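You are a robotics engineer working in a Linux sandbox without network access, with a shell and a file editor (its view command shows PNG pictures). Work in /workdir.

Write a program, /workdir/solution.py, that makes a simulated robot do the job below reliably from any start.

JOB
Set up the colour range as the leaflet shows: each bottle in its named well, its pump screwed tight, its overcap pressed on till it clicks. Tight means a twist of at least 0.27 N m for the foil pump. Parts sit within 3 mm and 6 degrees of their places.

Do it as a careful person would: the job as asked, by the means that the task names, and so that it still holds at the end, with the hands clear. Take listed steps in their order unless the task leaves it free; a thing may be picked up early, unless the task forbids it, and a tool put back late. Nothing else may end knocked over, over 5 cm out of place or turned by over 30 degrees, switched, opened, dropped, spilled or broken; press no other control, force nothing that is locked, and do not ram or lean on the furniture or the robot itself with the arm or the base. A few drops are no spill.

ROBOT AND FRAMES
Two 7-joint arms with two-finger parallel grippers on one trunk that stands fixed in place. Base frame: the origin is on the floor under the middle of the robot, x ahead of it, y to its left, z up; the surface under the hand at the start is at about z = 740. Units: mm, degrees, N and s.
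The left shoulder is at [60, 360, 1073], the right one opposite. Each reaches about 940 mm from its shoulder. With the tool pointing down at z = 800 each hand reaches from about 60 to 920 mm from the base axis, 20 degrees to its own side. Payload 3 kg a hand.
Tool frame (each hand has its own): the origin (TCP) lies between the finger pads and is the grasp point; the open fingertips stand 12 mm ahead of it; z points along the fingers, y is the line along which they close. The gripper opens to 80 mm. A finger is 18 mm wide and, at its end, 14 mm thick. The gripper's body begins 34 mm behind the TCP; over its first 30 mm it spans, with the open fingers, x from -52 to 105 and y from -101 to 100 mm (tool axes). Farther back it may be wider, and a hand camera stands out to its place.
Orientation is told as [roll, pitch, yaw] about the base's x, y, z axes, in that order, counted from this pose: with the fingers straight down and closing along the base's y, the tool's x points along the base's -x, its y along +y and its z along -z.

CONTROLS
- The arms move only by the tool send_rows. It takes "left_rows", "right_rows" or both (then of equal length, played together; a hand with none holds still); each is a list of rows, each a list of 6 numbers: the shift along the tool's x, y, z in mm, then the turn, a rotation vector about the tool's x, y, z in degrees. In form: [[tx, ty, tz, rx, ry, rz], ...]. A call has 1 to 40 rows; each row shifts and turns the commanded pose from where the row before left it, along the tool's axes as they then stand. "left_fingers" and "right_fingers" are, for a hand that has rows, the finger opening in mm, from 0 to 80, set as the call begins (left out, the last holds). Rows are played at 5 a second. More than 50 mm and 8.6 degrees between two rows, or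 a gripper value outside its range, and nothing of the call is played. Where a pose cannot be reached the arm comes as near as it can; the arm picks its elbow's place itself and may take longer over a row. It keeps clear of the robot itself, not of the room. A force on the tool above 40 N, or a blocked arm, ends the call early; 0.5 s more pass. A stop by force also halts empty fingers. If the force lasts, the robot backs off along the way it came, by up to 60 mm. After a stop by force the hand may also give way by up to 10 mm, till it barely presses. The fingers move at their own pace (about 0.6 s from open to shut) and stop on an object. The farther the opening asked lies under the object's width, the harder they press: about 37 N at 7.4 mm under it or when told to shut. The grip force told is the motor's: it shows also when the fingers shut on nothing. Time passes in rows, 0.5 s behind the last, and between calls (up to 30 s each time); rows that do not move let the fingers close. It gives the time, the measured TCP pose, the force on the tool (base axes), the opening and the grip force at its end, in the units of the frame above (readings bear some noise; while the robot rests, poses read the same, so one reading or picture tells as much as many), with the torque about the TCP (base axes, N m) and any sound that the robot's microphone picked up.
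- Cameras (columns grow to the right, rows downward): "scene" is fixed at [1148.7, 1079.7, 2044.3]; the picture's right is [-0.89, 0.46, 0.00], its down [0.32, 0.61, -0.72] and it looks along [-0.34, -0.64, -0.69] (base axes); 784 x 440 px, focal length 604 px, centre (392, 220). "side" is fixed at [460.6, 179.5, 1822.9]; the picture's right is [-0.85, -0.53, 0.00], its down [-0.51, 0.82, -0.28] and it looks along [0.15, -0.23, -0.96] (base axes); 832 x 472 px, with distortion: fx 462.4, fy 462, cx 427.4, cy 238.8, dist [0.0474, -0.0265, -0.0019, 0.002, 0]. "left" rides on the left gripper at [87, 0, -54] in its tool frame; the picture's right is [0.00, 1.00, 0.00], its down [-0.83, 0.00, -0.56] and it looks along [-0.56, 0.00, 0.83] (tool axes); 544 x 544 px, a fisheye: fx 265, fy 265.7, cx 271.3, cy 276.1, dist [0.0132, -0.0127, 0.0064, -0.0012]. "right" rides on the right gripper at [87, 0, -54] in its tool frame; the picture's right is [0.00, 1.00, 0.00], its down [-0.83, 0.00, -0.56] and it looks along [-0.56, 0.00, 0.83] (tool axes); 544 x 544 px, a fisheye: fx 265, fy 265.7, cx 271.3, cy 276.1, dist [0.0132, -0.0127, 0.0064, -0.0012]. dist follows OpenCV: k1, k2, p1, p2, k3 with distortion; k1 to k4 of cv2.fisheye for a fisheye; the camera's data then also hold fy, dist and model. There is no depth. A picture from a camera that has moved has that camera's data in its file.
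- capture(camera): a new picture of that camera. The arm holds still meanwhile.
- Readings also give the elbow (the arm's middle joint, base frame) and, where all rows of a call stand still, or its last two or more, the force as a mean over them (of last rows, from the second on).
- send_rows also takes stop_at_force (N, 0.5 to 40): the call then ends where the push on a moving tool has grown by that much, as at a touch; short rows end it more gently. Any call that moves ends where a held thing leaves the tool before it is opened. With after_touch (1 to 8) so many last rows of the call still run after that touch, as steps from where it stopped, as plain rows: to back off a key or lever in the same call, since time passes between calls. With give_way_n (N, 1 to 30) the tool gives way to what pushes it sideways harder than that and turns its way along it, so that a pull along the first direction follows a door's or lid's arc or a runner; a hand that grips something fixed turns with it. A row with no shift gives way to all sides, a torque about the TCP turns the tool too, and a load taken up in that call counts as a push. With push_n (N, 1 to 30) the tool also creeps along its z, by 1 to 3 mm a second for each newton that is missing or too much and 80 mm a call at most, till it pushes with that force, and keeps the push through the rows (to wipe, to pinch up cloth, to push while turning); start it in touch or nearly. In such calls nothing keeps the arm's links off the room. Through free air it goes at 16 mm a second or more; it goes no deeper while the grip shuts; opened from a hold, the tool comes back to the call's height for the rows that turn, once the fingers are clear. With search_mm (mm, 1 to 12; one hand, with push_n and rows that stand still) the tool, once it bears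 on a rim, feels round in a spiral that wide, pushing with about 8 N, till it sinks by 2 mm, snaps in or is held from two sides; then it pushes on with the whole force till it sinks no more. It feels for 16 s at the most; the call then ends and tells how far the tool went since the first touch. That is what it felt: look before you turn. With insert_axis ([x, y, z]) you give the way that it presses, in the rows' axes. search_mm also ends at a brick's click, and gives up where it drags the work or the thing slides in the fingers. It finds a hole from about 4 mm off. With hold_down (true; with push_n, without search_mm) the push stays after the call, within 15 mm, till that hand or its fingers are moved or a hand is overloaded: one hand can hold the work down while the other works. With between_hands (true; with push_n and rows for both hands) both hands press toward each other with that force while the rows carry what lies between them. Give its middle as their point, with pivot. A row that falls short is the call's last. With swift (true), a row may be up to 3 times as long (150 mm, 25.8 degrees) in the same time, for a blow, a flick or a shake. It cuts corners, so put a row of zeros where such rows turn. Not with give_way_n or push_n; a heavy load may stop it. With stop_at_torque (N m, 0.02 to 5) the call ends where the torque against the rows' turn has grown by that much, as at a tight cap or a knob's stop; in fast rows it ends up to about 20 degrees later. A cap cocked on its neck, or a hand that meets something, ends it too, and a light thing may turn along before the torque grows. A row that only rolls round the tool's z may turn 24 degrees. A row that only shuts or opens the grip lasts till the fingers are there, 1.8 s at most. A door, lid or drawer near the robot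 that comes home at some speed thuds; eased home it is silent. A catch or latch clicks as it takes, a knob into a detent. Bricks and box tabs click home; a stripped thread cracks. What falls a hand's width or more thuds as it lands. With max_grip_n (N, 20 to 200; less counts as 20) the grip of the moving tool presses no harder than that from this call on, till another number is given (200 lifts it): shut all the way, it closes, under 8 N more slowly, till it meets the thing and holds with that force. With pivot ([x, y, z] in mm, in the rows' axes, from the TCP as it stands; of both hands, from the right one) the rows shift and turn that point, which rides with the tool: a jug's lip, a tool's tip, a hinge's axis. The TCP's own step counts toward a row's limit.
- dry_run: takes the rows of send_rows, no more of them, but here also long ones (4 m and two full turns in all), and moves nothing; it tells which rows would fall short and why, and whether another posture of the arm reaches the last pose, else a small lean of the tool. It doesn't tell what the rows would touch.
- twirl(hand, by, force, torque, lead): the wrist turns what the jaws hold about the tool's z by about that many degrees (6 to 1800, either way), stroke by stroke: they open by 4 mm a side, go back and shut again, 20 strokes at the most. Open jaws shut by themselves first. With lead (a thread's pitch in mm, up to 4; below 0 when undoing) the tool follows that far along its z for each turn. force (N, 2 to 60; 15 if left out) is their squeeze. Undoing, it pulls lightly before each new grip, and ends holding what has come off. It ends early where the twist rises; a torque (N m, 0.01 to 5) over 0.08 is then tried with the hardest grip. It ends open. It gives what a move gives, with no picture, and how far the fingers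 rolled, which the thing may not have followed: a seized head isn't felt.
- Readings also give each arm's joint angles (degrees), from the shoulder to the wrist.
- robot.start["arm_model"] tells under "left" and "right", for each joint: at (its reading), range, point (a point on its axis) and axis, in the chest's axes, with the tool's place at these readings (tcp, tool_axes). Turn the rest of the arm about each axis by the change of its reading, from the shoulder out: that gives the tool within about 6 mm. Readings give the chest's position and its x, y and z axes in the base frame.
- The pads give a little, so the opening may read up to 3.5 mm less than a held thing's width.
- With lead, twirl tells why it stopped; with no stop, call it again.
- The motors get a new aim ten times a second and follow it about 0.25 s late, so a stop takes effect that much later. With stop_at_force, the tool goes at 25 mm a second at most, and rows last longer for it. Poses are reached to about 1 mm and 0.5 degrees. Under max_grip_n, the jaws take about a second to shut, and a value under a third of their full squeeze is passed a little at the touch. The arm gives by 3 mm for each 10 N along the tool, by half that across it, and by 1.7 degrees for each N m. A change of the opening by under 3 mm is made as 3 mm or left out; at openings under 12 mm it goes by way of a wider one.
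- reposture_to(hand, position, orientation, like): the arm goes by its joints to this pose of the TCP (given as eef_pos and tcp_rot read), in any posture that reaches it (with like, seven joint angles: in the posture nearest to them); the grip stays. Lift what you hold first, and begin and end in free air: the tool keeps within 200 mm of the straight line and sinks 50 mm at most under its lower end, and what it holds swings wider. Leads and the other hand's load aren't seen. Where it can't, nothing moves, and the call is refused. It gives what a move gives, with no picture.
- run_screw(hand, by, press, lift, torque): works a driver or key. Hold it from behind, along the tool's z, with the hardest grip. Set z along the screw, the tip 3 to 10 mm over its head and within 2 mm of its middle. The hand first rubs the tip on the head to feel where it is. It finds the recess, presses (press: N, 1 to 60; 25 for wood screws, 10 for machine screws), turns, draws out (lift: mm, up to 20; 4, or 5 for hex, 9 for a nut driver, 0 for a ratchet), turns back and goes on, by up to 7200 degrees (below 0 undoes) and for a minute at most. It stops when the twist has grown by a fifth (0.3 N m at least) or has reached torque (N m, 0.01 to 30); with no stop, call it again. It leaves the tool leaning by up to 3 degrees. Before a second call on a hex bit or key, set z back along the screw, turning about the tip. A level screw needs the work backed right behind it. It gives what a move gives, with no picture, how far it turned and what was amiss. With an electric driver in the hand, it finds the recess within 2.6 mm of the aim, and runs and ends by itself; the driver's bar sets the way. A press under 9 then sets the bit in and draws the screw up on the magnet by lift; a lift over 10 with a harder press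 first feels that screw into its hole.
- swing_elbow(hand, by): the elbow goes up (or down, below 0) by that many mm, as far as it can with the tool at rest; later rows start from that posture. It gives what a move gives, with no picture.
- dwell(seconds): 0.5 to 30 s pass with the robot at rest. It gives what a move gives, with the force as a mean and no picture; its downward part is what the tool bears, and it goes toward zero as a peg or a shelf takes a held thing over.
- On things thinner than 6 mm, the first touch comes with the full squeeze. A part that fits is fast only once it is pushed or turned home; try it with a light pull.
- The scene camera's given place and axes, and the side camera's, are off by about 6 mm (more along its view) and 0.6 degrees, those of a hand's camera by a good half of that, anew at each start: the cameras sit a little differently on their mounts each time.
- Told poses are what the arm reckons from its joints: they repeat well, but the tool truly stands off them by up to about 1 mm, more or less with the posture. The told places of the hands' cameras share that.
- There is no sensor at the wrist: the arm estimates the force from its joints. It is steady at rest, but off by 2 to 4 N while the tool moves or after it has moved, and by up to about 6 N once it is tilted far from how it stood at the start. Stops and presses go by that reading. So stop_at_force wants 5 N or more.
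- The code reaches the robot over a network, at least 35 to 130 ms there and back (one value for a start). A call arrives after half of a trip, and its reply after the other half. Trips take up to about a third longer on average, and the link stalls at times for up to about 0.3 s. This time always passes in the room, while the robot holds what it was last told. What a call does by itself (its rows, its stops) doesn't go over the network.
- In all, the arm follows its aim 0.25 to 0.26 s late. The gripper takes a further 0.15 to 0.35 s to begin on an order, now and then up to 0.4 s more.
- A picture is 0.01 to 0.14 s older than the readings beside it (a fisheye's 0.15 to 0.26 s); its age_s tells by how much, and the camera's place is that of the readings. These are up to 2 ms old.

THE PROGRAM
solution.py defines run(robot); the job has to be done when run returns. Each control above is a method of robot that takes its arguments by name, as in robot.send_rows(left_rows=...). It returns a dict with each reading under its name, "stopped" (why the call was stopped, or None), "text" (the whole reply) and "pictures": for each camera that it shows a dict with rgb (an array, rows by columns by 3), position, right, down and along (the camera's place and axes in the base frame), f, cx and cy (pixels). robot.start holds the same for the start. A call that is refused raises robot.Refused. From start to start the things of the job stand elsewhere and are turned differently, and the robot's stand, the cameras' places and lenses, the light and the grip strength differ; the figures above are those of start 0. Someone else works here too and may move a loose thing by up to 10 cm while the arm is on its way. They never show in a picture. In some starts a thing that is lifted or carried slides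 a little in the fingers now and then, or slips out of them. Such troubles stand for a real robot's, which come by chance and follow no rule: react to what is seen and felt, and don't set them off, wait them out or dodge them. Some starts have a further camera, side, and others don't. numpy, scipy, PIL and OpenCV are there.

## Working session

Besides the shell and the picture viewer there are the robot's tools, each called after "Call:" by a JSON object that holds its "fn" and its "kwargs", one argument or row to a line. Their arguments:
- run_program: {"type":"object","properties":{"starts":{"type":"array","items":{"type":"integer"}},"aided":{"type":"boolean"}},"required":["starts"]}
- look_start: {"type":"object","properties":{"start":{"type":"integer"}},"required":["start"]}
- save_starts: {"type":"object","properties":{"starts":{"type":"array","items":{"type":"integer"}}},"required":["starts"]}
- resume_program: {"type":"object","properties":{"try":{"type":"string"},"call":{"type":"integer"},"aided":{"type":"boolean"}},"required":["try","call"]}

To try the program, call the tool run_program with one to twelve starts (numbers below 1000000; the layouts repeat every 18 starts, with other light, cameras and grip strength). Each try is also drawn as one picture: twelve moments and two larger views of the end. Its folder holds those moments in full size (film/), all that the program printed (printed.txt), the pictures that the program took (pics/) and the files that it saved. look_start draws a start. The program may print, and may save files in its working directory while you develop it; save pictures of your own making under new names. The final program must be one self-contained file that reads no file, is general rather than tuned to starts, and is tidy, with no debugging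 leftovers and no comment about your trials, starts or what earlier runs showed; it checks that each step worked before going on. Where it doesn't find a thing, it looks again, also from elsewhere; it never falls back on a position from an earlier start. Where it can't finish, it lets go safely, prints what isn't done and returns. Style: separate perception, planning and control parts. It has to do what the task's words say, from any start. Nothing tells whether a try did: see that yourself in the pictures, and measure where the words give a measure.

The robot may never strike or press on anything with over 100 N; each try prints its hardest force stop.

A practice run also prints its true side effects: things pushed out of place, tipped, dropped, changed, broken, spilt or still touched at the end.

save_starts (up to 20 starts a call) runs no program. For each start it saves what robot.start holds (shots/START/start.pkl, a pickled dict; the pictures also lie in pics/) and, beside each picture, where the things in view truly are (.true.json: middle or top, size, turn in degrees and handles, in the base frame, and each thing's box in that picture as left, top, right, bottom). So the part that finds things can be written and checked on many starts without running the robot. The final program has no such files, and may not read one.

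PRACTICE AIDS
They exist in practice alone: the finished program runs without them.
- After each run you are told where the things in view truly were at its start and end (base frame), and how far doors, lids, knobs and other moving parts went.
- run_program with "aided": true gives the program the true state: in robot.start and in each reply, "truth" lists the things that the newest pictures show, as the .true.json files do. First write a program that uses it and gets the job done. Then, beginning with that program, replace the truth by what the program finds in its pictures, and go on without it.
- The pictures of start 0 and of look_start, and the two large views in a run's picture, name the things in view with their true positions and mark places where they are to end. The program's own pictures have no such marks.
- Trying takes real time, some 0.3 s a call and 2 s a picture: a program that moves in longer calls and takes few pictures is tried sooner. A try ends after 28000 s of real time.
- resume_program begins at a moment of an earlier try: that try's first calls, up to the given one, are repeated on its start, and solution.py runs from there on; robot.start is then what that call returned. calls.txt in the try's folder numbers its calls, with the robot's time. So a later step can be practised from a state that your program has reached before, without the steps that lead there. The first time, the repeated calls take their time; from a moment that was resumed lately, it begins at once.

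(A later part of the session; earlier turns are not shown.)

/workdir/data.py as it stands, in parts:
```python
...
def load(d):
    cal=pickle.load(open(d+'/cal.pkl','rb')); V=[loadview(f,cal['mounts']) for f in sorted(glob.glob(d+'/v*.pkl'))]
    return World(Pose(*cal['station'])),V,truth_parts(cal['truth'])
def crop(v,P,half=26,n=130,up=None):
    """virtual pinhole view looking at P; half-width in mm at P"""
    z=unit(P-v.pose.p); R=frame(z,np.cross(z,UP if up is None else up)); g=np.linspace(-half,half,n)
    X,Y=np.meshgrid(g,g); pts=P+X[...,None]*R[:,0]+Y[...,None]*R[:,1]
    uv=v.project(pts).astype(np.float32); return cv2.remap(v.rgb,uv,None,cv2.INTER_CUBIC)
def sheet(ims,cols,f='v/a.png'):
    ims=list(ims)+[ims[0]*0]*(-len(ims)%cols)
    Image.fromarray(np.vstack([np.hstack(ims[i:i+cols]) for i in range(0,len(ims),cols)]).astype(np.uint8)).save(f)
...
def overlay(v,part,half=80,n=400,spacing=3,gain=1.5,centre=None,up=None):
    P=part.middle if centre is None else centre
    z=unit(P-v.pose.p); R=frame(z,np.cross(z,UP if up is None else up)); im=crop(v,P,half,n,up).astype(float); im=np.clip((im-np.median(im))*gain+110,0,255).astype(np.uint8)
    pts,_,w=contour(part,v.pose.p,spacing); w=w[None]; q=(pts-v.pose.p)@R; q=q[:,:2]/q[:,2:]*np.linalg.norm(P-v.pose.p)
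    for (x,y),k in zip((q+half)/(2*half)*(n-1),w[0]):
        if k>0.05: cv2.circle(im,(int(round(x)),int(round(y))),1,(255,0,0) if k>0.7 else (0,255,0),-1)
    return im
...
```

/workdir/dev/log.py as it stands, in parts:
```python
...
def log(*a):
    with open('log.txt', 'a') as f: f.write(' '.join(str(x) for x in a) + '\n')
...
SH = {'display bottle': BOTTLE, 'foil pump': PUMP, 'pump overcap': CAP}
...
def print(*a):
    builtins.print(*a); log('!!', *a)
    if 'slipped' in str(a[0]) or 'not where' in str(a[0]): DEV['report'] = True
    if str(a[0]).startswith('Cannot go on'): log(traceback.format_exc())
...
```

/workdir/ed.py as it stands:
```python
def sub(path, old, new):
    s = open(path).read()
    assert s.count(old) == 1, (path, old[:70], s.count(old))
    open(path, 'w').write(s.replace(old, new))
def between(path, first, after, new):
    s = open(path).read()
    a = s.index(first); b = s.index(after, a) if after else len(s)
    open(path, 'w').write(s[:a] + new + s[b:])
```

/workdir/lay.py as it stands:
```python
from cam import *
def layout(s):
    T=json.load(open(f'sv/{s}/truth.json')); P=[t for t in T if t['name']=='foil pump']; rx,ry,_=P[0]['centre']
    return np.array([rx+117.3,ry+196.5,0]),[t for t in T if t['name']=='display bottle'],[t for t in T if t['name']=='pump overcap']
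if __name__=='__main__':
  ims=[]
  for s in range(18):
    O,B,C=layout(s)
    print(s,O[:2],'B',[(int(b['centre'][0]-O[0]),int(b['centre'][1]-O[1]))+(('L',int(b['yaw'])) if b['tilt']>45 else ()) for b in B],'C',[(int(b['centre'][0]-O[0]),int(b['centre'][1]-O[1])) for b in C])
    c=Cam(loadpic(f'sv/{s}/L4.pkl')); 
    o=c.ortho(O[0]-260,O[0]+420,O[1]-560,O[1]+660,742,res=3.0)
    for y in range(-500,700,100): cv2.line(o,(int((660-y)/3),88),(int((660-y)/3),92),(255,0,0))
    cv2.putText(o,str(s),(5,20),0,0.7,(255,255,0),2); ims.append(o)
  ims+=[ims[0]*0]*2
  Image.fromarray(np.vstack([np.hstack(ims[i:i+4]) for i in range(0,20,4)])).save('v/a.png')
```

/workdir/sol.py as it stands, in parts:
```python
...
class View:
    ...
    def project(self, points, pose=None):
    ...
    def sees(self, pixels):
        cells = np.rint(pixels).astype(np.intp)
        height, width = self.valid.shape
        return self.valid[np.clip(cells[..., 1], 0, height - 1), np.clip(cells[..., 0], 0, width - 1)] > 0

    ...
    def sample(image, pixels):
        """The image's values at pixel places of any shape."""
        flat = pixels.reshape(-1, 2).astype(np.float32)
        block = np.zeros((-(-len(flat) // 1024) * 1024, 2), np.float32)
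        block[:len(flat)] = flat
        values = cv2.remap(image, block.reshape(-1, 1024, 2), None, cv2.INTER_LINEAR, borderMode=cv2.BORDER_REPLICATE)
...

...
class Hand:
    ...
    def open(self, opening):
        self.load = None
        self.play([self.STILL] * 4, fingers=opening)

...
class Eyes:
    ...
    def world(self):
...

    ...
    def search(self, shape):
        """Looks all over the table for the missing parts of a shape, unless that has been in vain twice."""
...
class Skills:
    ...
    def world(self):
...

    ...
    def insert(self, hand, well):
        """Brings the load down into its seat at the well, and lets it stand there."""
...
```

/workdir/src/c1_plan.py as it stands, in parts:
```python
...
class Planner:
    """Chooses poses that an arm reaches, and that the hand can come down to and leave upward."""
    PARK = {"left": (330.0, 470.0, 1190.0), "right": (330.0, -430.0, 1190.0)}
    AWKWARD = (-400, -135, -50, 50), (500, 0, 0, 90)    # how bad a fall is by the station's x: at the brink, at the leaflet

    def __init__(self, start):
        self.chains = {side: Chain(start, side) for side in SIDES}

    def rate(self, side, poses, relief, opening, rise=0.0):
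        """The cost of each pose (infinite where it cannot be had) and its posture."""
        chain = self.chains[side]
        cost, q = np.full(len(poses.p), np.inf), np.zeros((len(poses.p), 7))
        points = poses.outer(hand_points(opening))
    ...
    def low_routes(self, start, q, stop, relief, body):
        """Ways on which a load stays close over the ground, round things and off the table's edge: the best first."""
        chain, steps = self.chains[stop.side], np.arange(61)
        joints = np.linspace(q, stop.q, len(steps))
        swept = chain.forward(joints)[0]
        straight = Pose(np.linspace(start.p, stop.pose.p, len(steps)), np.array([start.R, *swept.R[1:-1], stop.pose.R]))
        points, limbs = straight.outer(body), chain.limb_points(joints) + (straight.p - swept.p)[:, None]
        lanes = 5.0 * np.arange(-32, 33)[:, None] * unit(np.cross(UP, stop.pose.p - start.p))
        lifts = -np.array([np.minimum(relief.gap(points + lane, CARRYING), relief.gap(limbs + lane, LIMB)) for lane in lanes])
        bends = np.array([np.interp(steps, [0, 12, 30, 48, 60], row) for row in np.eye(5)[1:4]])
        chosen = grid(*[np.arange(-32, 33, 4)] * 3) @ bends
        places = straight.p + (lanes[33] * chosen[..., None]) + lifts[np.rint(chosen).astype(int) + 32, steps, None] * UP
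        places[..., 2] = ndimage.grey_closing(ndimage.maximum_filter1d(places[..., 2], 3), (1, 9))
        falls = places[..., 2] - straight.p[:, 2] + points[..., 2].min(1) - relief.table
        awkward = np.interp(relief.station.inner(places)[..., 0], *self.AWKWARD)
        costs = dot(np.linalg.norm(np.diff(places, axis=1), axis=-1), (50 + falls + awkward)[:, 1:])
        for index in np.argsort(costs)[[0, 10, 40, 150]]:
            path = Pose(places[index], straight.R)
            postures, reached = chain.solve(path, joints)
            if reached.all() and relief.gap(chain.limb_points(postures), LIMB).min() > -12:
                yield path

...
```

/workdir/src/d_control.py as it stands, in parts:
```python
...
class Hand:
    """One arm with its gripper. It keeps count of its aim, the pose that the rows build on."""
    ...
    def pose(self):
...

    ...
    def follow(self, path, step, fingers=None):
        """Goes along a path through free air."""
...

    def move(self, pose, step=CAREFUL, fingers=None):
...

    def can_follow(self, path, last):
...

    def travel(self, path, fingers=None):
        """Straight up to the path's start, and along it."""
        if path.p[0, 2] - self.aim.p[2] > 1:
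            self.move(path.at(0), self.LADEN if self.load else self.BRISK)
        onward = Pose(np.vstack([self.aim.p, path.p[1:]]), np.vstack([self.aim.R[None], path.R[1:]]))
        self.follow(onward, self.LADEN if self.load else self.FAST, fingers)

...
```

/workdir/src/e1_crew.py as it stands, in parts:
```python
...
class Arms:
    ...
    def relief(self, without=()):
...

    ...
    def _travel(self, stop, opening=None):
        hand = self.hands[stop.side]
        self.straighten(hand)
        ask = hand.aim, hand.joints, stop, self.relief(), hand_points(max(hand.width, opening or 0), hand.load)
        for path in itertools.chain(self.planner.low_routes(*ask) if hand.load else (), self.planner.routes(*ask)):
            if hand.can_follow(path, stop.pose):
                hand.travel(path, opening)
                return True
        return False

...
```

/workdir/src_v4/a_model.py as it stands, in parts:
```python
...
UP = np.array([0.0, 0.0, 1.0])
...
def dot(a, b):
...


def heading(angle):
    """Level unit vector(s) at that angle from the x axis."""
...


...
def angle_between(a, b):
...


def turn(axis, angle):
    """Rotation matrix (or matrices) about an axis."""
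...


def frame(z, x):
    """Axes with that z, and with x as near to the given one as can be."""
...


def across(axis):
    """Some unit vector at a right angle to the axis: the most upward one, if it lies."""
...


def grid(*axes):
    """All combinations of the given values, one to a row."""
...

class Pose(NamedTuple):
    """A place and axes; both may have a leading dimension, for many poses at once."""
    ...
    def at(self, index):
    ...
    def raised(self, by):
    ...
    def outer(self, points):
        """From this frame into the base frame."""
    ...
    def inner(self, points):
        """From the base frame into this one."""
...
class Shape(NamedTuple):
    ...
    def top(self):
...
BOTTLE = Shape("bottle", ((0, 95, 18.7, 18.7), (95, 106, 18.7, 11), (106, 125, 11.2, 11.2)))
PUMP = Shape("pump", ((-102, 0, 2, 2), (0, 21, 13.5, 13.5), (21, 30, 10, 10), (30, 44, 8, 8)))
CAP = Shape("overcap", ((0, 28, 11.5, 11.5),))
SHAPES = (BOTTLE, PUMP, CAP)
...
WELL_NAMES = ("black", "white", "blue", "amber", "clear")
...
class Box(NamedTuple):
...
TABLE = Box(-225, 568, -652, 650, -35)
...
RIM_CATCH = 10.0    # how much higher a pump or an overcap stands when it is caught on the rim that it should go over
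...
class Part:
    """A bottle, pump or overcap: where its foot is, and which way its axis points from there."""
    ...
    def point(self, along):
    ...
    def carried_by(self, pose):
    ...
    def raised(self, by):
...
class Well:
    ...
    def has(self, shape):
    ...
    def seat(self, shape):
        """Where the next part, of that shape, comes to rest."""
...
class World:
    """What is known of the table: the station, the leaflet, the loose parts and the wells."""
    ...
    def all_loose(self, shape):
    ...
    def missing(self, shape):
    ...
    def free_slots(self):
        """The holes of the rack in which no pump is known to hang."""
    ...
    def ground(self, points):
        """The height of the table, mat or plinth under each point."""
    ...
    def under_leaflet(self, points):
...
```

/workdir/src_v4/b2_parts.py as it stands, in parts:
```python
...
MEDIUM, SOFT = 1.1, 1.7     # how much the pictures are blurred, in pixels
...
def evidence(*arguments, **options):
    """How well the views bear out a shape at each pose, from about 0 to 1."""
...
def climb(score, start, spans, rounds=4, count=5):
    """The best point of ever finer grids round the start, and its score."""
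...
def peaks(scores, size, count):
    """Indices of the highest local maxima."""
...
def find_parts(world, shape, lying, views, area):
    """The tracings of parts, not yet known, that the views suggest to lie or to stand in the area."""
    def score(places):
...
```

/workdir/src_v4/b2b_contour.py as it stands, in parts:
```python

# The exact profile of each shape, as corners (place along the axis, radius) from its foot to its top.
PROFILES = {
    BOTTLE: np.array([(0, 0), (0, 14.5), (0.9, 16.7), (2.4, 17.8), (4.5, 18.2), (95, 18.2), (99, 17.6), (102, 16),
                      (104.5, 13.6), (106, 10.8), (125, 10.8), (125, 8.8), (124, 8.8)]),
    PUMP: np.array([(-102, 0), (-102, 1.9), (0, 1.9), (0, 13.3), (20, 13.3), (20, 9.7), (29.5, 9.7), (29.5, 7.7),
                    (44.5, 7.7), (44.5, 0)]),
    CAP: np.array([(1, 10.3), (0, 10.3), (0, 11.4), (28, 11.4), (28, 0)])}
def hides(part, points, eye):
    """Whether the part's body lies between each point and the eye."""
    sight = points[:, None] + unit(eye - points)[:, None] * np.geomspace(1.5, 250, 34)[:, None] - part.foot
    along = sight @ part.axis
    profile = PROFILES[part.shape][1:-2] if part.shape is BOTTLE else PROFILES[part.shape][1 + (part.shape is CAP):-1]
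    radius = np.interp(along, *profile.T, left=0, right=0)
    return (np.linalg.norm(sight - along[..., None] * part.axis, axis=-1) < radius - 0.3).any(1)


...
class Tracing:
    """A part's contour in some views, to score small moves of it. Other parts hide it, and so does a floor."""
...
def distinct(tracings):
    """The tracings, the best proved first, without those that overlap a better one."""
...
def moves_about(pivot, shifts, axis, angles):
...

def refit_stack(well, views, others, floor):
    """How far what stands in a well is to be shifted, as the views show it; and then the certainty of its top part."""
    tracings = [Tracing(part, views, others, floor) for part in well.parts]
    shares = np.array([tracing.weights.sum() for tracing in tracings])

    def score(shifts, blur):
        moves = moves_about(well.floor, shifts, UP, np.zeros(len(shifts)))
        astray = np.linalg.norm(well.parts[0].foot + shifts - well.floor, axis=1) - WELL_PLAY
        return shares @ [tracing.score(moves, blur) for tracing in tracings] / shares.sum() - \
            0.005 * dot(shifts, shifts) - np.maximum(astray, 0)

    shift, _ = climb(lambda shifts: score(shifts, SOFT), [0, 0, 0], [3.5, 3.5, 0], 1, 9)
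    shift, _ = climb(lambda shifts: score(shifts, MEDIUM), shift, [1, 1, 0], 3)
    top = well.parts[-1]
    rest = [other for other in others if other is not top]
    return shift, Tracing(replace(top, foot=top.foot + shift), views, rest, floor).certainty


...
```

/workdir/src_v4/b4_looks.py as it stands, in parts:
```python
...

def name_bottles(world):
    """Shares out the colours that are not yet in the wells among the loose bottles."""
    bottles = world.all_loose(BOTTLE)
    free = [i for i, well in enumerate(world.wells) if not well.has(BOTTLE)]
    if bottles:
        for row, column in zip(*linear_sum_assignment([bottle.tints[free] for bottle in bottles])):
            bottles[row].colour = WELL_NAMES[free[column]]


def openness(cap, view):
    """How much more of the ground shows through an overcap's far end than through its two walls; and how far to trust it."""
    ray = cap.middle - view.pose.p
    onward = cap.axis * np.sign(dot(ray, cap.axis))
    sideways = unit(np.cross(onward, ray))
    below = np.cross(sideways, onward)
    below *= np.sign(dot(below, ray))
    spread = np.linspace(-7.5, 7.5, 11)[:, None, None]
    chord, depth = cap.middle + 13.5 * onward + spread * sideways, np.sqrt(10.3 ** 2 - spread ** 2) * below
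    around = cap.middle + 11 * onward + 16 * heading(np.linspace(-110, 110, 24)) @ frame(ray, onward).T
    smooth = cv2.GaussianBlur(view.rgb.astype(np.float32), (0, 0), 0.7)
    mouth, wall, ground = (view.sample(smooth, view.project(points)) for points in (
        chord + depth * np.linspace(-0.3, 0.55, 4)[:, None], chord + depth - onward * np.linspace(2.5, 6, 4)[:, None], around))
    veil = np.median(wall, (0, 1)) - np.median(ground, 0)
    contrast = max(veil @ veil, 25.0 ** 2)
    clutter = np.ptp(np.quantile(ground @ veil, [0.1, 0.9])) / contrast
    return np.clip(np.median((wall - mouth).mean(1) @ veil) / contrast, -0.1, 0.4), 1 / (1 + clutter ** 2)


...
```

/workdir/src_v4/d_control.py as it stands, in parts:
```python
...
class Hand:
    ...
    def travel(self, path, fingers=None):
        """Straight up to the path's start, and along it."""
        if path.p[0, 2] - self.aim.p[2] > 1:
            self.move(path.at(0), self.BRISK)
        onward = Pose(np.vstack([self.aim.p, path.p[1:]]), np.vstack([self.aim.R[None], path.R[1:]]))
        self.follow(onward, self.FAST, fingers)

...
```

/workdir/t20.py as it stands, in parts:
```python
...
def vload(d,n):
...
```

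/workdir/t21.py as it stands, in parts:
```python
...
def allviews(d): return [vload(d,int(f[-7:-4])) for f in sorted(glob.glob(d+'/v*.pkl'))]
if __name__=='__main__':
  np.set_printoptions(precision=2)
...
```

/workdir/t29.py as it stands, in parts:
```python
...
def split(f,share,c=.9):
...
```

```bash
cd /workdir; grep -hE "DROP|trouble|slipped" runs/032_start*/log.txt | cut -c1-170; grep -A12 "Cannot go on" runs/032_start72/log.txt | tail -14 | cut -c1-160; grep -B8 -A2 "did not get through" runs/032_start80/log.txt | cut -c1-330
```

```text
!! DROP pump low from [-32.2, -74.7] h 133 to [-72.0, -119.1, -11.0] tilt 90 z [746.0, 782.0] went 60 pics 51 54
!! DROP pump low from [-115.8, -165.7] h 131 to [-456.6, 507.7, -761.0] tilt 90 z [-3.0, 30.0] went 756 pics 55 58
!! DROP pump high from [-119.0, -295.6] h 150 to [-118.5, -296.1, 54.0] tilt 0 z [763.0, 895.0] went 1 pics 61 64
!! DROP pump low from [0.2, -129.6] h 145 to [-0.2, -128.3, 60.0] tilt 0 z [769.0, 901.0] went 2 pics 53 56
!! DROP bottle low from [-44.6, 67.7] h 41 to [-42.3, 78.0, 63.0] tilt 0 z [776.0, 901.0] went 10 pics 26 29
!! DROP bottle low from [-115.8, 298.9] h 28 to [-475.9, 267.0, -711.0] tilt 90 z [42.0, 87.0] went 361 pics 32 35
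!! DROP pump low from [-113.2, -143.2] h 74 to [-580.9, -213.4, -761.0] tilt 90 z [-2.0, 29.0] went 473 pics 54 57
!! DROP pump high from [-18.1, -74.7] h 175 to [-222.8, -45.6, -761.0] tilt 90 z [-4.0, 31.0] went 208 pics 60 63
!! DROP pump low from [-0.2, -62.9] h 141 to [3.2, -67.7, 70.0] tilt 8 z [777.0, 912.0] went 6 pics 68 71
!! DROP pump high from [-118.2, -396.0] h 102 to [-123.0, -397.6, 54.0] tilt 0 z [763.0, 895.0] went 5 pics 74 77
!! DROP bottle low from [-44.1, 50.7] h 41 to [-38.6, 69.6, 63.0] tilt 0 z [776.0, 901.0] went 20 pics 26 29
!! DROP bottle low from [-35.7, 129.5] h 60 to [-34.5, 128.6, 63.0] tilt 0 z [776.0, 901.0] went 2 pics 32 35
!! DROP bottle low from [55.7, 242.9] h 18 to [39.3, 224.7, 37.0] tilt 0 z [750.0, 875.0] went 24 pics 23 26
!! DROP bottle low from [-158.3, 211.1] h 38 to [-163.9, 129.1, -6.0] tilt 90 z [744.0, 794.0] went 82 pics 29 32
!! DROP bottle low from [0.2, 128.0] h 35 to [0.8, 128.2, 45.0] tilt 0 z [758.0, 883.0] went 1 pics 25 28
!! DROP bottle low from [100.3, 172.2] h 39 to [195.8, 152.1, -16.0] tilt 90 z [735.0, 783.0] went 98 pics 31 34
!! DROP bottle low from [-71.9, 155.9] h 42 to [9.2, 876.2, -756.0] tilt 90 z [-7.0, 44.0] went 725 pics 37 40
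!! DROP pump low from [-71.4, -169.7] h 108 to [-408.0, 303.3, -761.0] tilt 90 z [-2.0, 29.0] went 581 pics 72 75
!! DROP pump high from [-84.5, -195.2] h 166 to [-121.0, -181.3, 3.0] tilt 105 z [745.0, 811.0] went 39 pics 78 81
!! DROP pump low from [-68.3, -272.9] h 73 to [-75.2, -272.4, 40.0] tilt 6 z [748.0, 882.0] went 7 pics 84 87
!! DROP bottle low from [-101.3, 397.5] h 17 to [-93.6, 392.8, 37.0] tilt 0 z [750.0, 875.0] went 9 pics 23 26
!! DROP bottle low from [-0.3, 63.7] h 35 to [-0.2, 63.7, 45.0] tilt 0 z [758.0, 883.0] went 0 pics 31 34
!! DROP bottle low from [-92.7, 159.7] h 18 to [-85.7, 157.3, 37.0] tilt 0 z [750.0, 875.0] went 7 pics 26 29
!! DROP bottle low from [-37.1, 36.2] h 41 to [129.0, 23.2, -16.0] tilt 90 z [732.0, 785.0] went 167 pics 31 34
!! Cannot go on: Shape(name='blob', sections=((0, 42.0, 60, 60),))
Traceback (most recent call last):
  File "solution.py", line 2291, in run
    job.work()
    ~~~~~~~~^^
  File "solution.py", line 2502, in _work
    if well.has(BOTTLE): attempt(well, PUMP, lambda: [p for p in self.next_pumps() if not p.lying], 30 if i % 2 else 45, bool(i % 2))
                         ~~~~~~~^^^^^^^^^^^^^^^^^^^^^^^^^^^^^^^^^^^^^^^^^^^^^^^^^^^^^^^^^^^^^^^^^^^^^^^^^^^^^^^^^^^^^^^^^^^^^^^^^^^^^
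  File "solution.py", line 2473, in attempt
    try: hand = self.fetch(choose, well, shape)
                ~~~~~~~~~~^^^^^^^^^^^^^^^^^^^^^
  File "solution.py", line 2226, in fetch
    return self.skills.pick(best)
>>> inspect pump@[487.1, -375.9, 887.0]ax[0.0, 0.0, 1.0]
   86 l 19  t 101.5 p [472.1, -347.2, 1008.5] r [  0. -14. -65.] q7 -2 F [0.3, -1.2, -2.5] Tz 0.07 w 79.9 g 0.0  
   above left q [ 52.  50.  14.  58. -10.  60.  -2.] elbow [226.1, 118.0, 1217.0] cost 1.7
   pic 21 left
   90 l 6  t 104.8 p [469.7, -357.2, 1024.6] r [  4. -23. -41.] q7 30 F [-0.6, -0.2, -3.2] Tz -0.13 w 79.9 g 0.1  ['left hand out of reach, approached as far as the arm can: row 5 (row 5: the arm would meet the other arm; short by 8.0 mm and 7.0 degrees)']
!! the left arm did not get through: None; looking anew
> survey
   92 l 33  t 112.4 p [328.2, 469.8, 1189.7] r [-0.  0.  0.] q7 0 F [-1.4, -3.7, -1.0] Tz 0.11 w 79.9 g 0.0  
```

```bash
cd /workdir && cat > t30.py <<'EOF'
from t21 import *
ims=[]
for s,k in ((79,1),(83,0),(80,1),(80,2)):
    d=f'runs/032_start{s}'; r=pickle.load(open(d+'/drops.pkl','rb'))[k]
    for n in range(r['pics'][0],r['pics'][1]+1):
        v=vload(d,n); ims.append(crop(v,np.array(r['t']['centre'],float),120,330))
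sheet(ims,4)
EOF
python t30.py; grep -h "station" runs/032_start*/log.txt | cut -c1-110
```

```text
   station [754.6, -29.7, 775.0] leaflet ([151.4, 47.0, -29.5], -0.4)
   station [754.8, -129.6, 775.0] leaflet ([155.0, 17.8, -29.5], -5.0)
   station [754.9, -29.7, 775.0] leaflet ([161.9, 8.9, -29.5], -4.2)
   station [604.5, -129.9, 775.0] leaflet ([171.7, 2.3, -29.5], -11.2)
   station [654.8, -30.3, 775.0] leaflet ([152.9, 90.5, -29.5], 6.3)
   station [704.8, -29.5, 775.0] leaflet ([170.8, 24.5, -29.5], -6.4)
   station [704.2, -79.8, 775.0] leaflet ([152.5, -24.3, -29.5], -5.4)
   station [604.3, -30.2, 775.0] leaflet ([152.2, -104.0, -29.5], 1.6)
   station [604.7, 20.6, 775.0] leaflet ([150.0, -93.4, -29.5], 2.4)
   station [604.6, 20.6, 775.0] leaflet ([150.0, -93.4, -29.5], 2.4)
   station [655.3, -129.7, 775.0] leaflet ([145.0, -51.4, -29.5], 3.2)
   station [654.9, -80.2, 775.0] leaflet ([163.9, 22.0, -29.5], -1.2)
    shift, certainty = refit_stack(well, views, self.world.parts, self.world.station.p[2] - 1)
   station [605.1, -29.4, 775.0] leaflet ([155.0, 26.0, -29.5], -1.4)
```

View /workdir/v/a.png

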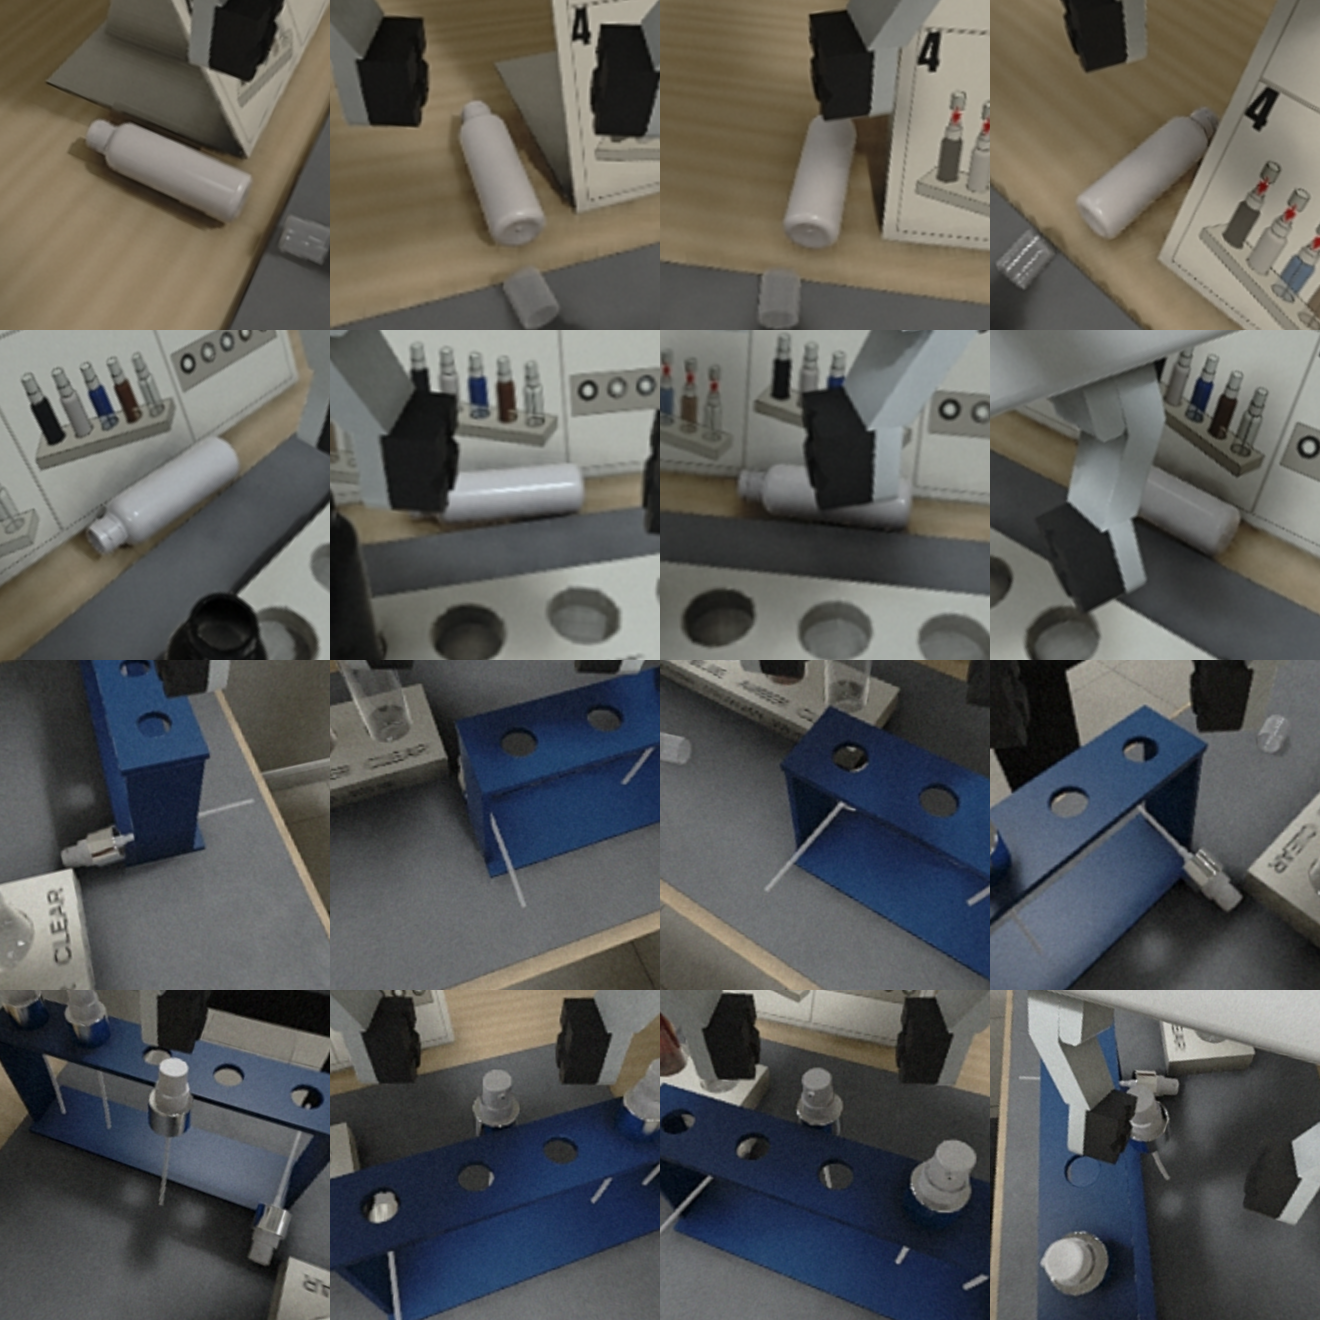

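```bash
cd /workdir && cat > t32.py <<'EOF'
import glob,re,numpy as np,sys
rows=[]
for f in sorted(sum((glob.glob(f'runs/{b}_start*/log.txt') for b in sys.argv[1:]),[])):
    L=open(f).read().split('\n')
    for i,l in enumerate(L):
        if l.startswith('!! found'):
            pos=l.split('@')[1].split(']')[0]; name=l.split('@')[0].split()[-1]
            pr=[float(re.search(r'proof ([\d.]+)',x).group(1)) for x in L[max(0,i-40):i] if 'refit' in x and pos in x]
            e=np.linalg.norm(eval(re.search(r'true-err (\[.*?\])',l).group(1))); loc=eval(re.search(r'local (\[.*?\])',l).group(1))
            rows.append((name,e>6,pr[-1] if pr else -1,f[-10:-8],np.round(loc).astype(int).tolist(),round(e)))
for r in sorted(rows): print(*r,end=' | ')
EOF
python t32.py 030 031
```

```text
bottle False 0.2 63 [-1, 0, 46] 1 | bottle False 0.22 61 [0, -1, 46] 1 | bottle False 0.3 58 [1, 128, 46] 1 | bottle False 0.31 58 [0, 129, 46] 1 | bottle False 0.31 69 [0, 127, 46] 1 | bottle False 0.32 69 [0, 127, 46] 1 | bottle False 0.33 66 [0, 64, 46] 1 | bottle False 0.33 69 [0, 127, 46] 1 | bottle False 0.34 56 [-41, 330, 38] 1 | bottle False 0.34 66 [0, 64, 46] 1 | bottle False 0.34 69 [127, -54, -16] 0 | bottle False 0.41 63 [-133, 372, 38] 1 | bottle False 0.41 66 [-169, 260, 38] 1 | bottle False 0.41 69 [75, 220, 38] 1 | bottle False 0.41 69 [75, 221, 38] 1 | bottle False 0.49 66 [64, 289, -6] 1 | bottle False 0.53 63 [-34, 88, 19] 1 | bottle False 0.6 56 [48, 222, -6] 1 | bottle False 0.71 56 [-93, 337, -6] 1 | overcap False 0.22 58 [29, 551, -24] 1 | overcap False 0.29 69 [-181, 402, -11] 0 | overcap False 0.36 58 [95, 322, -14] 2 | overcap False 0.36 69 [-38, 248, -14] 1 | overcap False 0.37 61 [47, 281, -14] 1 | overcap False 0.38 61 [78, 178, -14] 1 | overcap False 0.38 69 [-110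, 307, -11] 1 | overcap False 0.39 69 [49, 272, -14] 1 | overcap False 0.43 61 [-200, -76, -14] 1 | overcap False 0.44 56 [-163, 268, -11] 0 | overcap False 0.44 63 [-176, 152, -14] 1 | overcap False 0.44 63 [-176, 152, -14] 1 | overcap False 0.45 63 [-176, 152, -14] 1 | overcap False 0.45 63 [-175, 152, -14] 1 | overcap False 0.46 56 [-187, 293, -14] 1 | overcap False 0.46 63 [-176, 152, -14] 1 | overcap True 0.07 58 [-4, 4, 127] 124 | overcap True 0.07 58 [2, -130, 127] 258 | overcap True 0.07 61 [3, 63, 127] 193 | overcap True 0.07 63 [-3, 131, 127] 196 | overcap True 0.07 66 [-1, 62, 127] 227 | overcap True 0.08 56 [-42, 150, 12] 82 | overcap True 0.08 58 [-2, 2, 127] 126 | overcap True 0.08 58 [1, 0, 127] 128 | overcap True 0.08 66 [-67, -173, -14] 149 | overcap True 0.08 66 [0, 62, 127] 126 | overcap True 0.09 58 [1, 1, 127] 127 | overcap True 0.1 56 [-44, -150, 12] 164 | overcap True 0.12 66 [61, 91, -14] 212 | pump False 0.07 61 [-20, -97, 14] 3 | pump False 0.13 63 [0, 69, 128] 6 | pump False 0.19 58 [-84, -97, -12] 2 | pump False 0.19 63 [-36, 87, 14] 2 | pump False 0.22 58 [-122, -246, 112] 1 | pump False 0.22 69 [1, 64, 118] 1 | pump False 0.23 66 [-153, 144, -12] 1 | pump False 0.26 61 [-118, -346, 112] 0 | pump False 0.27 61 [-119, -346, 112] 0 | pump False 0.29 56 [-118, -196, 112] 1 | pump False 0.3 56 [-118, -346, 112] 1 | pump True 0.15 69 [-4, 63, 128] 7 | 
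```

```bash
cd /workdir && cat > e1.py <<'EOF'
from ed import *
# routes
sub('src/c1_plan.py','''        awkward = np.interp(relief.station.inner(places)[..., 0], *self.AWKWARD)
        costs = dot(np.linalg.norm(np.diff(places, axis=1), axis=-1), (50 + falls + awkward)[:, 1:])
''','''        harm = np.interp(falls, *self.HARM_BY_FALL) + np.interp(relief.station.inner(places)[..., 0], *self.HARM_BY_X)
        costs = dot(np.linalg.norm(np.diff(places, axis=1), axis=-1), harm[:, 1:])
''')
sub('src/c1_plan.py','''    AWKWARD = (-400, -135, -50, 50), (500, 0, 0, 90)    # how bad a fall is by the station's x: at the brink, at the leaflet
''','''    # How bad it is for a part to slip out: by its height over the table, and by its place from the brink to the leaflet.
    HARM_BY_FALL, HARM_BY_X = ((29, 45, 220), (50, 220, 400)), ((-400, -135, -50, 50), (500, 0, 0, 60))
''')
sub('src/e1_crew.py','''        for path in itertools.chain(self.planner.low_routes(*ask) if hand.load else (), self.planner.routes(*ask)):
            if hand.can_follow(path, stop.pose):
                hand.travel(path, opening)
                return True
''','''        ways = [(self.planner.routes, Hand.FAST)]
        if hand.load is not None and hand.load.shape is not PUMP:     # a pump's tube keeps it high, whatever the way
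            ways.insert(0, (self.planner.low_routes, Hand.LADEN))
        for routes, step in ways:
            for path in routes(*ask):
                if hand.can_follow(path, stop.pose):
                    hand.travel(path, step, opening)
                    return True
''')
sub('src/d_control.py','''    def travel(self, path, fingers=None):''','''    def travel(self, path, step, fingers=None):''')
sub('src/d_control.py','''            self.move(path.at(0), self.LADEN if self.load else self.BRISK)''','''            self.move(path.at(0), self.BRISK)''')
sub('src/d_control.py','''self.follow(onward, self.LADEN if self.load else self.FAST, fingers)''','''self.follow(onward, step, fingers)''')
# names
between('src/b4_looks.py','def name_bottles','def openness','''def name_bottles(world):
    """Shares out the colours that are not yet in the wells among the loose bottles. Once all are named, the names stay."""
    bottles = world.all_loose(BOTTLE)
    free = [i for i, well in enumerate(world.wells) if not well.has(BOTTLE)]
    if bottles:
        for row, column in zip(*linear_sum_assignment([bottles.tints[free] for bottles in bottles])):
            bottles[row].colour = WELL_NAMES[free[column]]
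            if not world.missing(BOTTLE):
                bottles[row].tints = 100.0 * (np.array(WELL_NAMES) != bottles[row].colour)


'''.replace('[bottles.tints[free] for bottles in bottles]','[bottle.tints[free] for bottle in bottles]'))
sub('src/a_model.py','''        return seats + [seat.raised(RIM_CATCH) for seat in seats if shape is not BOTTLE] + \\
            [Part(PUMP, slot) for slot in self.free_slots() if shape is PUMP]
''','''        seats = [seat for seat in seats if not any(map(seat.overlaps, self.all_loose(shape)))]
        return seats + [seat.raised(RIM_CATCH) for seat in seats if shape is not BOTTLE] + \\
            [Part(PUMP, slot) for slot in self.free_slots() if shape is PUMP]
''')
sub('src/b2b_contour.py','''np.array([(-102, 0), (-102, 1.9), (0, 1.9),''','''np.array([(-55, 1.9), (0, 1.9),''')
sub('src/b2b_contour.py','''# The exact profile of each shape, as corners (place along the axis, radius) from its foot to its top.''','''# The exact profile of each shape, as corners (place along the axis, radius). The bent end of a pump's tube is left out.''')
sub('src/b2b_contour.py','''    profile = PROFILES[part.shape][1:-2] if part.shape is BOTTLE else PROFILES[part.shape][1 + (part.shape is CAP):-1]
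''','''    profile = PROFILES[part.shape][{BOTTLE: slice(1, -2), PUMP: slice(-1), CAP: slice(2, -1)}[part.shape]]
''')
sub('src/b2b_contour.py','''def refit_stack(''','''def refit_freely(part, views, others):
    """The part's tracing once it is shifted and tilted in any way, as it may be if it leans on something."""
    others = [other for other in others if other is not part]
    for blur, shift, tilt in ((SOFT, 4.0, 8.0), (MEDIUM, 1.2, 2.5)):
        tracing, sideways = Tracing(part, views, others), frame(part.axis, across(part.axis)).T[:2]

        def moves(x):
            return moves_about(part.middle, x[:, :3], x[:, 3:] @ sideways, np.linalg.norm(x[:, 3:], axis=1))

        best, _ = climb(lambda x: tracing.score(moves(x), blur), np.zeros(5), [shift] * 3 + [tilt] * 2, 4, 3)
        part = part.carried_by(moves(best[None]).at(0))
    return Tracing(part, views, others)


def refit_stack(''')
open('src/b2_parts.py','a').write('''

def white_spots(world, views, area):
    """Places over an area of the station that look, from all sides, like a small white thing such as a pump's head."""
    axes = np.arange(area.x0, area.x1, 5.0), np.arange(area.y0, area.y1, 5.0), np.arange(TABLE.top + 8, 175, 5.0)
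    spots = world.station.outer(grid(*axes))
    total, count = np.zeros(len(spots)), np.ones(len(spots))
    for view in views:
        near = np.flatnonzero(np.linalg.norm(spots - view.pose.p, axis=1) < 450)
        white, pixels = np.log(view.rgb.min(2) + np.float32(20)), view.project(spots[near])
        standing_out = np.clip(cv2.GaussianBlur(white, (0, 0), 3) - cv2.GaussianBlur(white, (0, 0), 12), -0.1, 0.3)
        total[near] += view.sees(pixels) * view.sample(standing_out, pixels)
        count[near] += view.sees(pixels)
    scores = (total / count * (spots[:, 2] > world.ground(spots) + 4)).reshape([len(axis) for axis in axes])
    spots = spots.reshape(*scores.shape, 3)[tuple(peaks(scores, 5, 150).T)]
    known = [part.point(part.shape.top - 12) for part in world.parts]
    return [spot for spot in spots[~world.under_leaflet(spots)] if all(np.linalg.norm(spot - top) > 18 for top in known)]


def find_leaning_pumps(world, views, area):
    """The tracings of pumps, not yet known, that the views suggest to point any way at all."""
    rise = np.linspace(-0.5, 1, 300)[:, None]
    axes = np.sqrt(1 - rise ** 2) * heading(np.arange(len(rise)) * 137.5) + rise * UP
    guesses = []
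    for spot in white_spots(world, views, area)[:30]:
        feet = spot - 33 * axes
        scores = evidence(PUMP._replace(sections=PUMP.sections[1:]), feet, axes, views)
        scores[(feet + PUMP.bottom * axes)[:, 2] < world.station.p[2] + TABLE.top - 15] = -1
        guesses.append((scores.max(), Part(PUMP, feet[scores.argmax()], axes[scores.argmax()])))
    return [refit_freely(pump, views, world.parts) for _, pump in sorted(guesses, key=lambda guess: -guess[0])[:6]]
''')
EOF
python e1.py; python build.py; cat > t33.py <<'EOF'
from t21 import *
import re
def cases(shape):
    out=[]
    for d in sorted(glob.glob('runs/03[0-9]_start*')+glob.glob('runs/04[0-9]_start*')):
        if not os.path.exists(d+'/log.txt'): continue
        L=open(d+'/log.txt').read().split('\n'); seen=[]
        for i,l in enumerate(L):
            if l.startswith('> search_near') or l.startswith('!! DROP'):
                ns=[int(x.split()[1]) for x in L[i:i+60] if x.startswith('   pic')][:4] if l[0]=='>' else list(range(int(l.split()[-2]),int(l.split()[-1])+1))
                if len(ns)<4: continue
                r=pickle.load(open(f'{d}/v{ns[-1]:03d}.pkl','rb'))
                P=[Part({s.name:s for s in SHAPES}[n],f,a,c) for n,f,a,c in r['parts'] if n!='blob']
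                cen=lambda p:p.point((p.shape.top+p.shape.bottom)/2-7*(p.shape is PUMP))
                for t in r['truth'] or []:
                    if SH.get(t['name']) is shape and t['centre'][2]>700 and all(np.linalg.norm(cen(p)-t['centre'])>6 for p in P if p.shape is shape) and all(np.linalg.norm(np.subtract(t['centre'],s))>6 for s in seen):
                        seen.append(t['centre']); out.append((d,ns,t,P,Pose(*r['station'])))
    return out
cen=lambda p:p.point((p.shape.top+p.shape.bottom)/2-7*(p.shape is PUMP))
def setup(c):
    d,ns,t,P,st=c; V=[vload(d,n) for n in ns]; w=World(st); w.loose=list(P)
    m=re.search(r'leaflet \(\[(.*?)\], (.*?)\)',open(d+'/log.txt').read()); w.leaflet=Pose(st.outer(np.array(eval(m.group(1)))),turn(UP,float(m.group(2))))
    x,y,_=st.inner(np.mean([v.pose.p for v in V],0)); return V,w,Box(x-220,x+260,y-240,y+240,0)
if __name__=='__main__':
  C=cases(PUMP); k,m=int(sys.argv[1]),int(sys.argv[2])
  for i,c in list(enumerate(C))[k::m]:
    V,w,A=setup(c); t=c[2]; t0=time.time()
    S=white_spots(w,V,A); rank=[j for j,s in enumerate(S) if abs(np.linalg.norm(s-t['centre'])-69)<9 and abs(s[2]-t['centre'][2]-69*np.cos(np.radians(t['tilt'])))<9][:3]
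    F=distinct(find_leaning_pumps(w,V,A)); t1=time.time(); G=distinct(find_parts(w,PUMP,True,V,A))
    sh=lambda F:' '.join(f"{f.proof:.2f}/{np.linalg.norm(cen(f.part)-t['centre']):.0f}/{angle_between(f.part.axis,UP):.0f}" for f in F[:3])
    print(i,c[0][5:],c[4].inner(np.array(t['centre'])).round(),t['tilt'],'rank',rank,'| lean',sh(F),'| lying',sh(G),'| %.0f %.0f'%(t1-t0,time.time()-t1),flush=True)
EOF
(OMP_NUM_THREADS=1 python t33.py 0 2 > o1.txt 2>&1 &  OMP_NUM_THREADS=1 python t33.py 1 2 > o2.txt 2>&1; wait); sort -n o1.txt o2.txt
```

```text
2347 lines
0 031_start56 [-118. -195.   54.] 0 rank [] | lean 0.06/47/63 0.00/217/85 0.00/263/137 | lying 0.00/243/90 0.00/203/90 0.00/165/90 | 2 3
1 031_start56 [-118. -345.   54.] 0 rank [61] | lean 0.06/193/129 0.01/240/16 0.00/113/77 | lying 0.00/178/90 0.00/243/90 0.00/145/83 | 2 3
2 031_start58 [-103. -188.   75.] 47 rank [7] | lean 0.21/118/3 0.14/5/50 0.11/166/8 | lying 0.00/268/90 0.00/176/90 0.00/271/90 | 2 3
3 031_start58 [-122. -246.   54.] 0 rank [] | lean 0.04/155/28 0.00/263/73 0.00/141/122 | lying 0.00/251/98 0.00/133/90 0.00/269/90 | 2 3
4 031_start58 [-126. -212.   59.] 20 rank [16, 17, 19] | lean 0.17/114/90 0.00/151/117 0.00/57/74 | lying 0.18/114/90 0.00/125/90 0.00/224/73 | 2 3
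5 031_start58 [ -61. -150.  -11.] 90 rank [0] | lean 0.17/1/90 0.00/237/117 0.00/149/74 | lying 0.18/1/90 0.00/157/90 0.00/141/73 | 2 3
6 031_start61 [ 36. -93.  15.] 90 rank [1, 4, 6] | lean 0.02/0/91 0.00/96/121 0.00/81/64 | lying 0.00/96/98 0.00/144/98 0.00/201/98 | 2 3
7 031_start61 [-119. -346.   54.] 0 rank [0] | lean 0.18/1/1 0.00/251/116 0.00/255/49 | lying 0.00/216/90 0.00/237/90 0.00/184/90 | 2 3
8 031_start63 [-1. 70. 76.] 1 rank [129] | lean 0.00/105/59 0.00/166/101 0.00/108/67 | lying 0.00/86/90 0.00/161/90 0.00/233/90 | 2 3
9 031_start63 [21. 83. 15.] 90 rank [0] | lean 0.20/1/90 0.02/79/65 0.00/201/81 | lying 0.19/2/90 0.00/257/90 0.00/289/90 | 2 3
10 031_start63 [-184.  133.  -11.] 90 rank [3] | lean 0.03/209/20 0.00/244/71 0.00/14/100 | lying 0.00/207/96 0.00/2/90 0.00/81/90 | 2 3
11 031_start66 [-210.  158.  -11.] 90 rank [0] | lean 0.06/302/11 0.00/128/84 0.00/312/101 | lying 0.00/205/96 0.00/326/90 0.00/365/90 | 2 3
12 031_start66 [-111. -155.   -3.] 99 rank [0, 1, 2] | lean 0.02/280/120 0.00/29/75 | lying 0.00/2/96 0.00/210/90 0.00/166/90 | 2 4
13 031_start66 [-101. -354.   76.] 47 rank [] | lean 0.11/426/73 0.00/163/104 | lying 0.03/217/76 0.00/211/90 0.00/160/90 | 2 3
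14 031_start69 [ 3. 64. 70.] 6 rank [] | lean 0.09/193/112 0.00/219/128 0.00/251/88 | lying 0.00/116/90 0.00/149/98 0.00/279/90 | 2 3
15 031_start69 [ 1. 64. 60.] 0 rank [] | lean 0.05/217/44 0.01/262/115 0.00/238/88 | lying 0.05/211/96 0.00/68/90 0.00/246/90 | 2 3
16 032_start72 [ -72. -119.  -11.] 90 rank [1] | lean 0.05/1/91 0.00/147/96 0.00/191/49 | lying 0.08/75/100 0.00/112/90 0.00/127/96 | 2 3
17 032_start73 [-118. -296.   54.] 0 rank [104] | lean 0.03/10/57 0.03/49/52 0.00/256/46 | lying 0.00/246/90 0.00/167/90 0.00/175/90 | 2 3
18 032_start74 [  -0. -128.   60.] 0 rank [] | lean 0.00/266/90 0.00/186/120 0.00/291/83 | lying 0.00/105/98 0.00/225/96 0.00/295/90 | 2 3
19 032_start76 [  3. -68.  70.] 8 rank [] | lean 0.00/255/69 0.00/80/105 0.00/237/81 | lying 0.00/112/100 0.00/89/100 0.00/292/90 | 2 3
20 032_start76 [-123. -398.   54.] 0 rank [2] | lean 0.15/231/128 | lying 0.00/254/90 0.00/122/90 0.00/118/83 | 1 3
21 032_start80 [-118. -396.   54.] 0 rank [44] | lean 0.00/274/70 0.00/98/83 | lying 0.00/434/96 0.00/319/90 0.00/479/90 | 2 3
22 032_start80 [-121. -181.    3.] 105 rank [89] | lean 0.07/123/12 0.01/277/72 0.00/170/81 | lying 0.00/219/90 0.00/170/90 0.00/248/90 | 2 3
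23 032_start80 [ -75. -272.   40.] 6 rank [] | lean 0.06/229/112 0.05/255/36 0.03/110/107 | lying 0.00/118/90 0.00/278/90 0.00/249/90 | 2 3
```

```bash
cd /workdir && cat > t34.py <<'EOF'
from t33 import *
C=cases(PUMP); ims=[]
for i in (10,16,23,19):
    V,w,A=setup(C[i]); t=C[i][2]
    F=find_leaning_pumps(w,V,A); f=min(F,key=lambda f:np.linalg.norm(cen(f.part)-t['centre']))
    for v in V:
        if i in (10,16): ims.append(overlay(v,f.part,70,360,4,centre=np.array(t['centre'],float)+30*f.part.axis))
        else: ims.append(cv2.resize(v.rgb,(360,360)))
sheet(ims,4)
EOF
python t34.py
```

```text
(no output)
```

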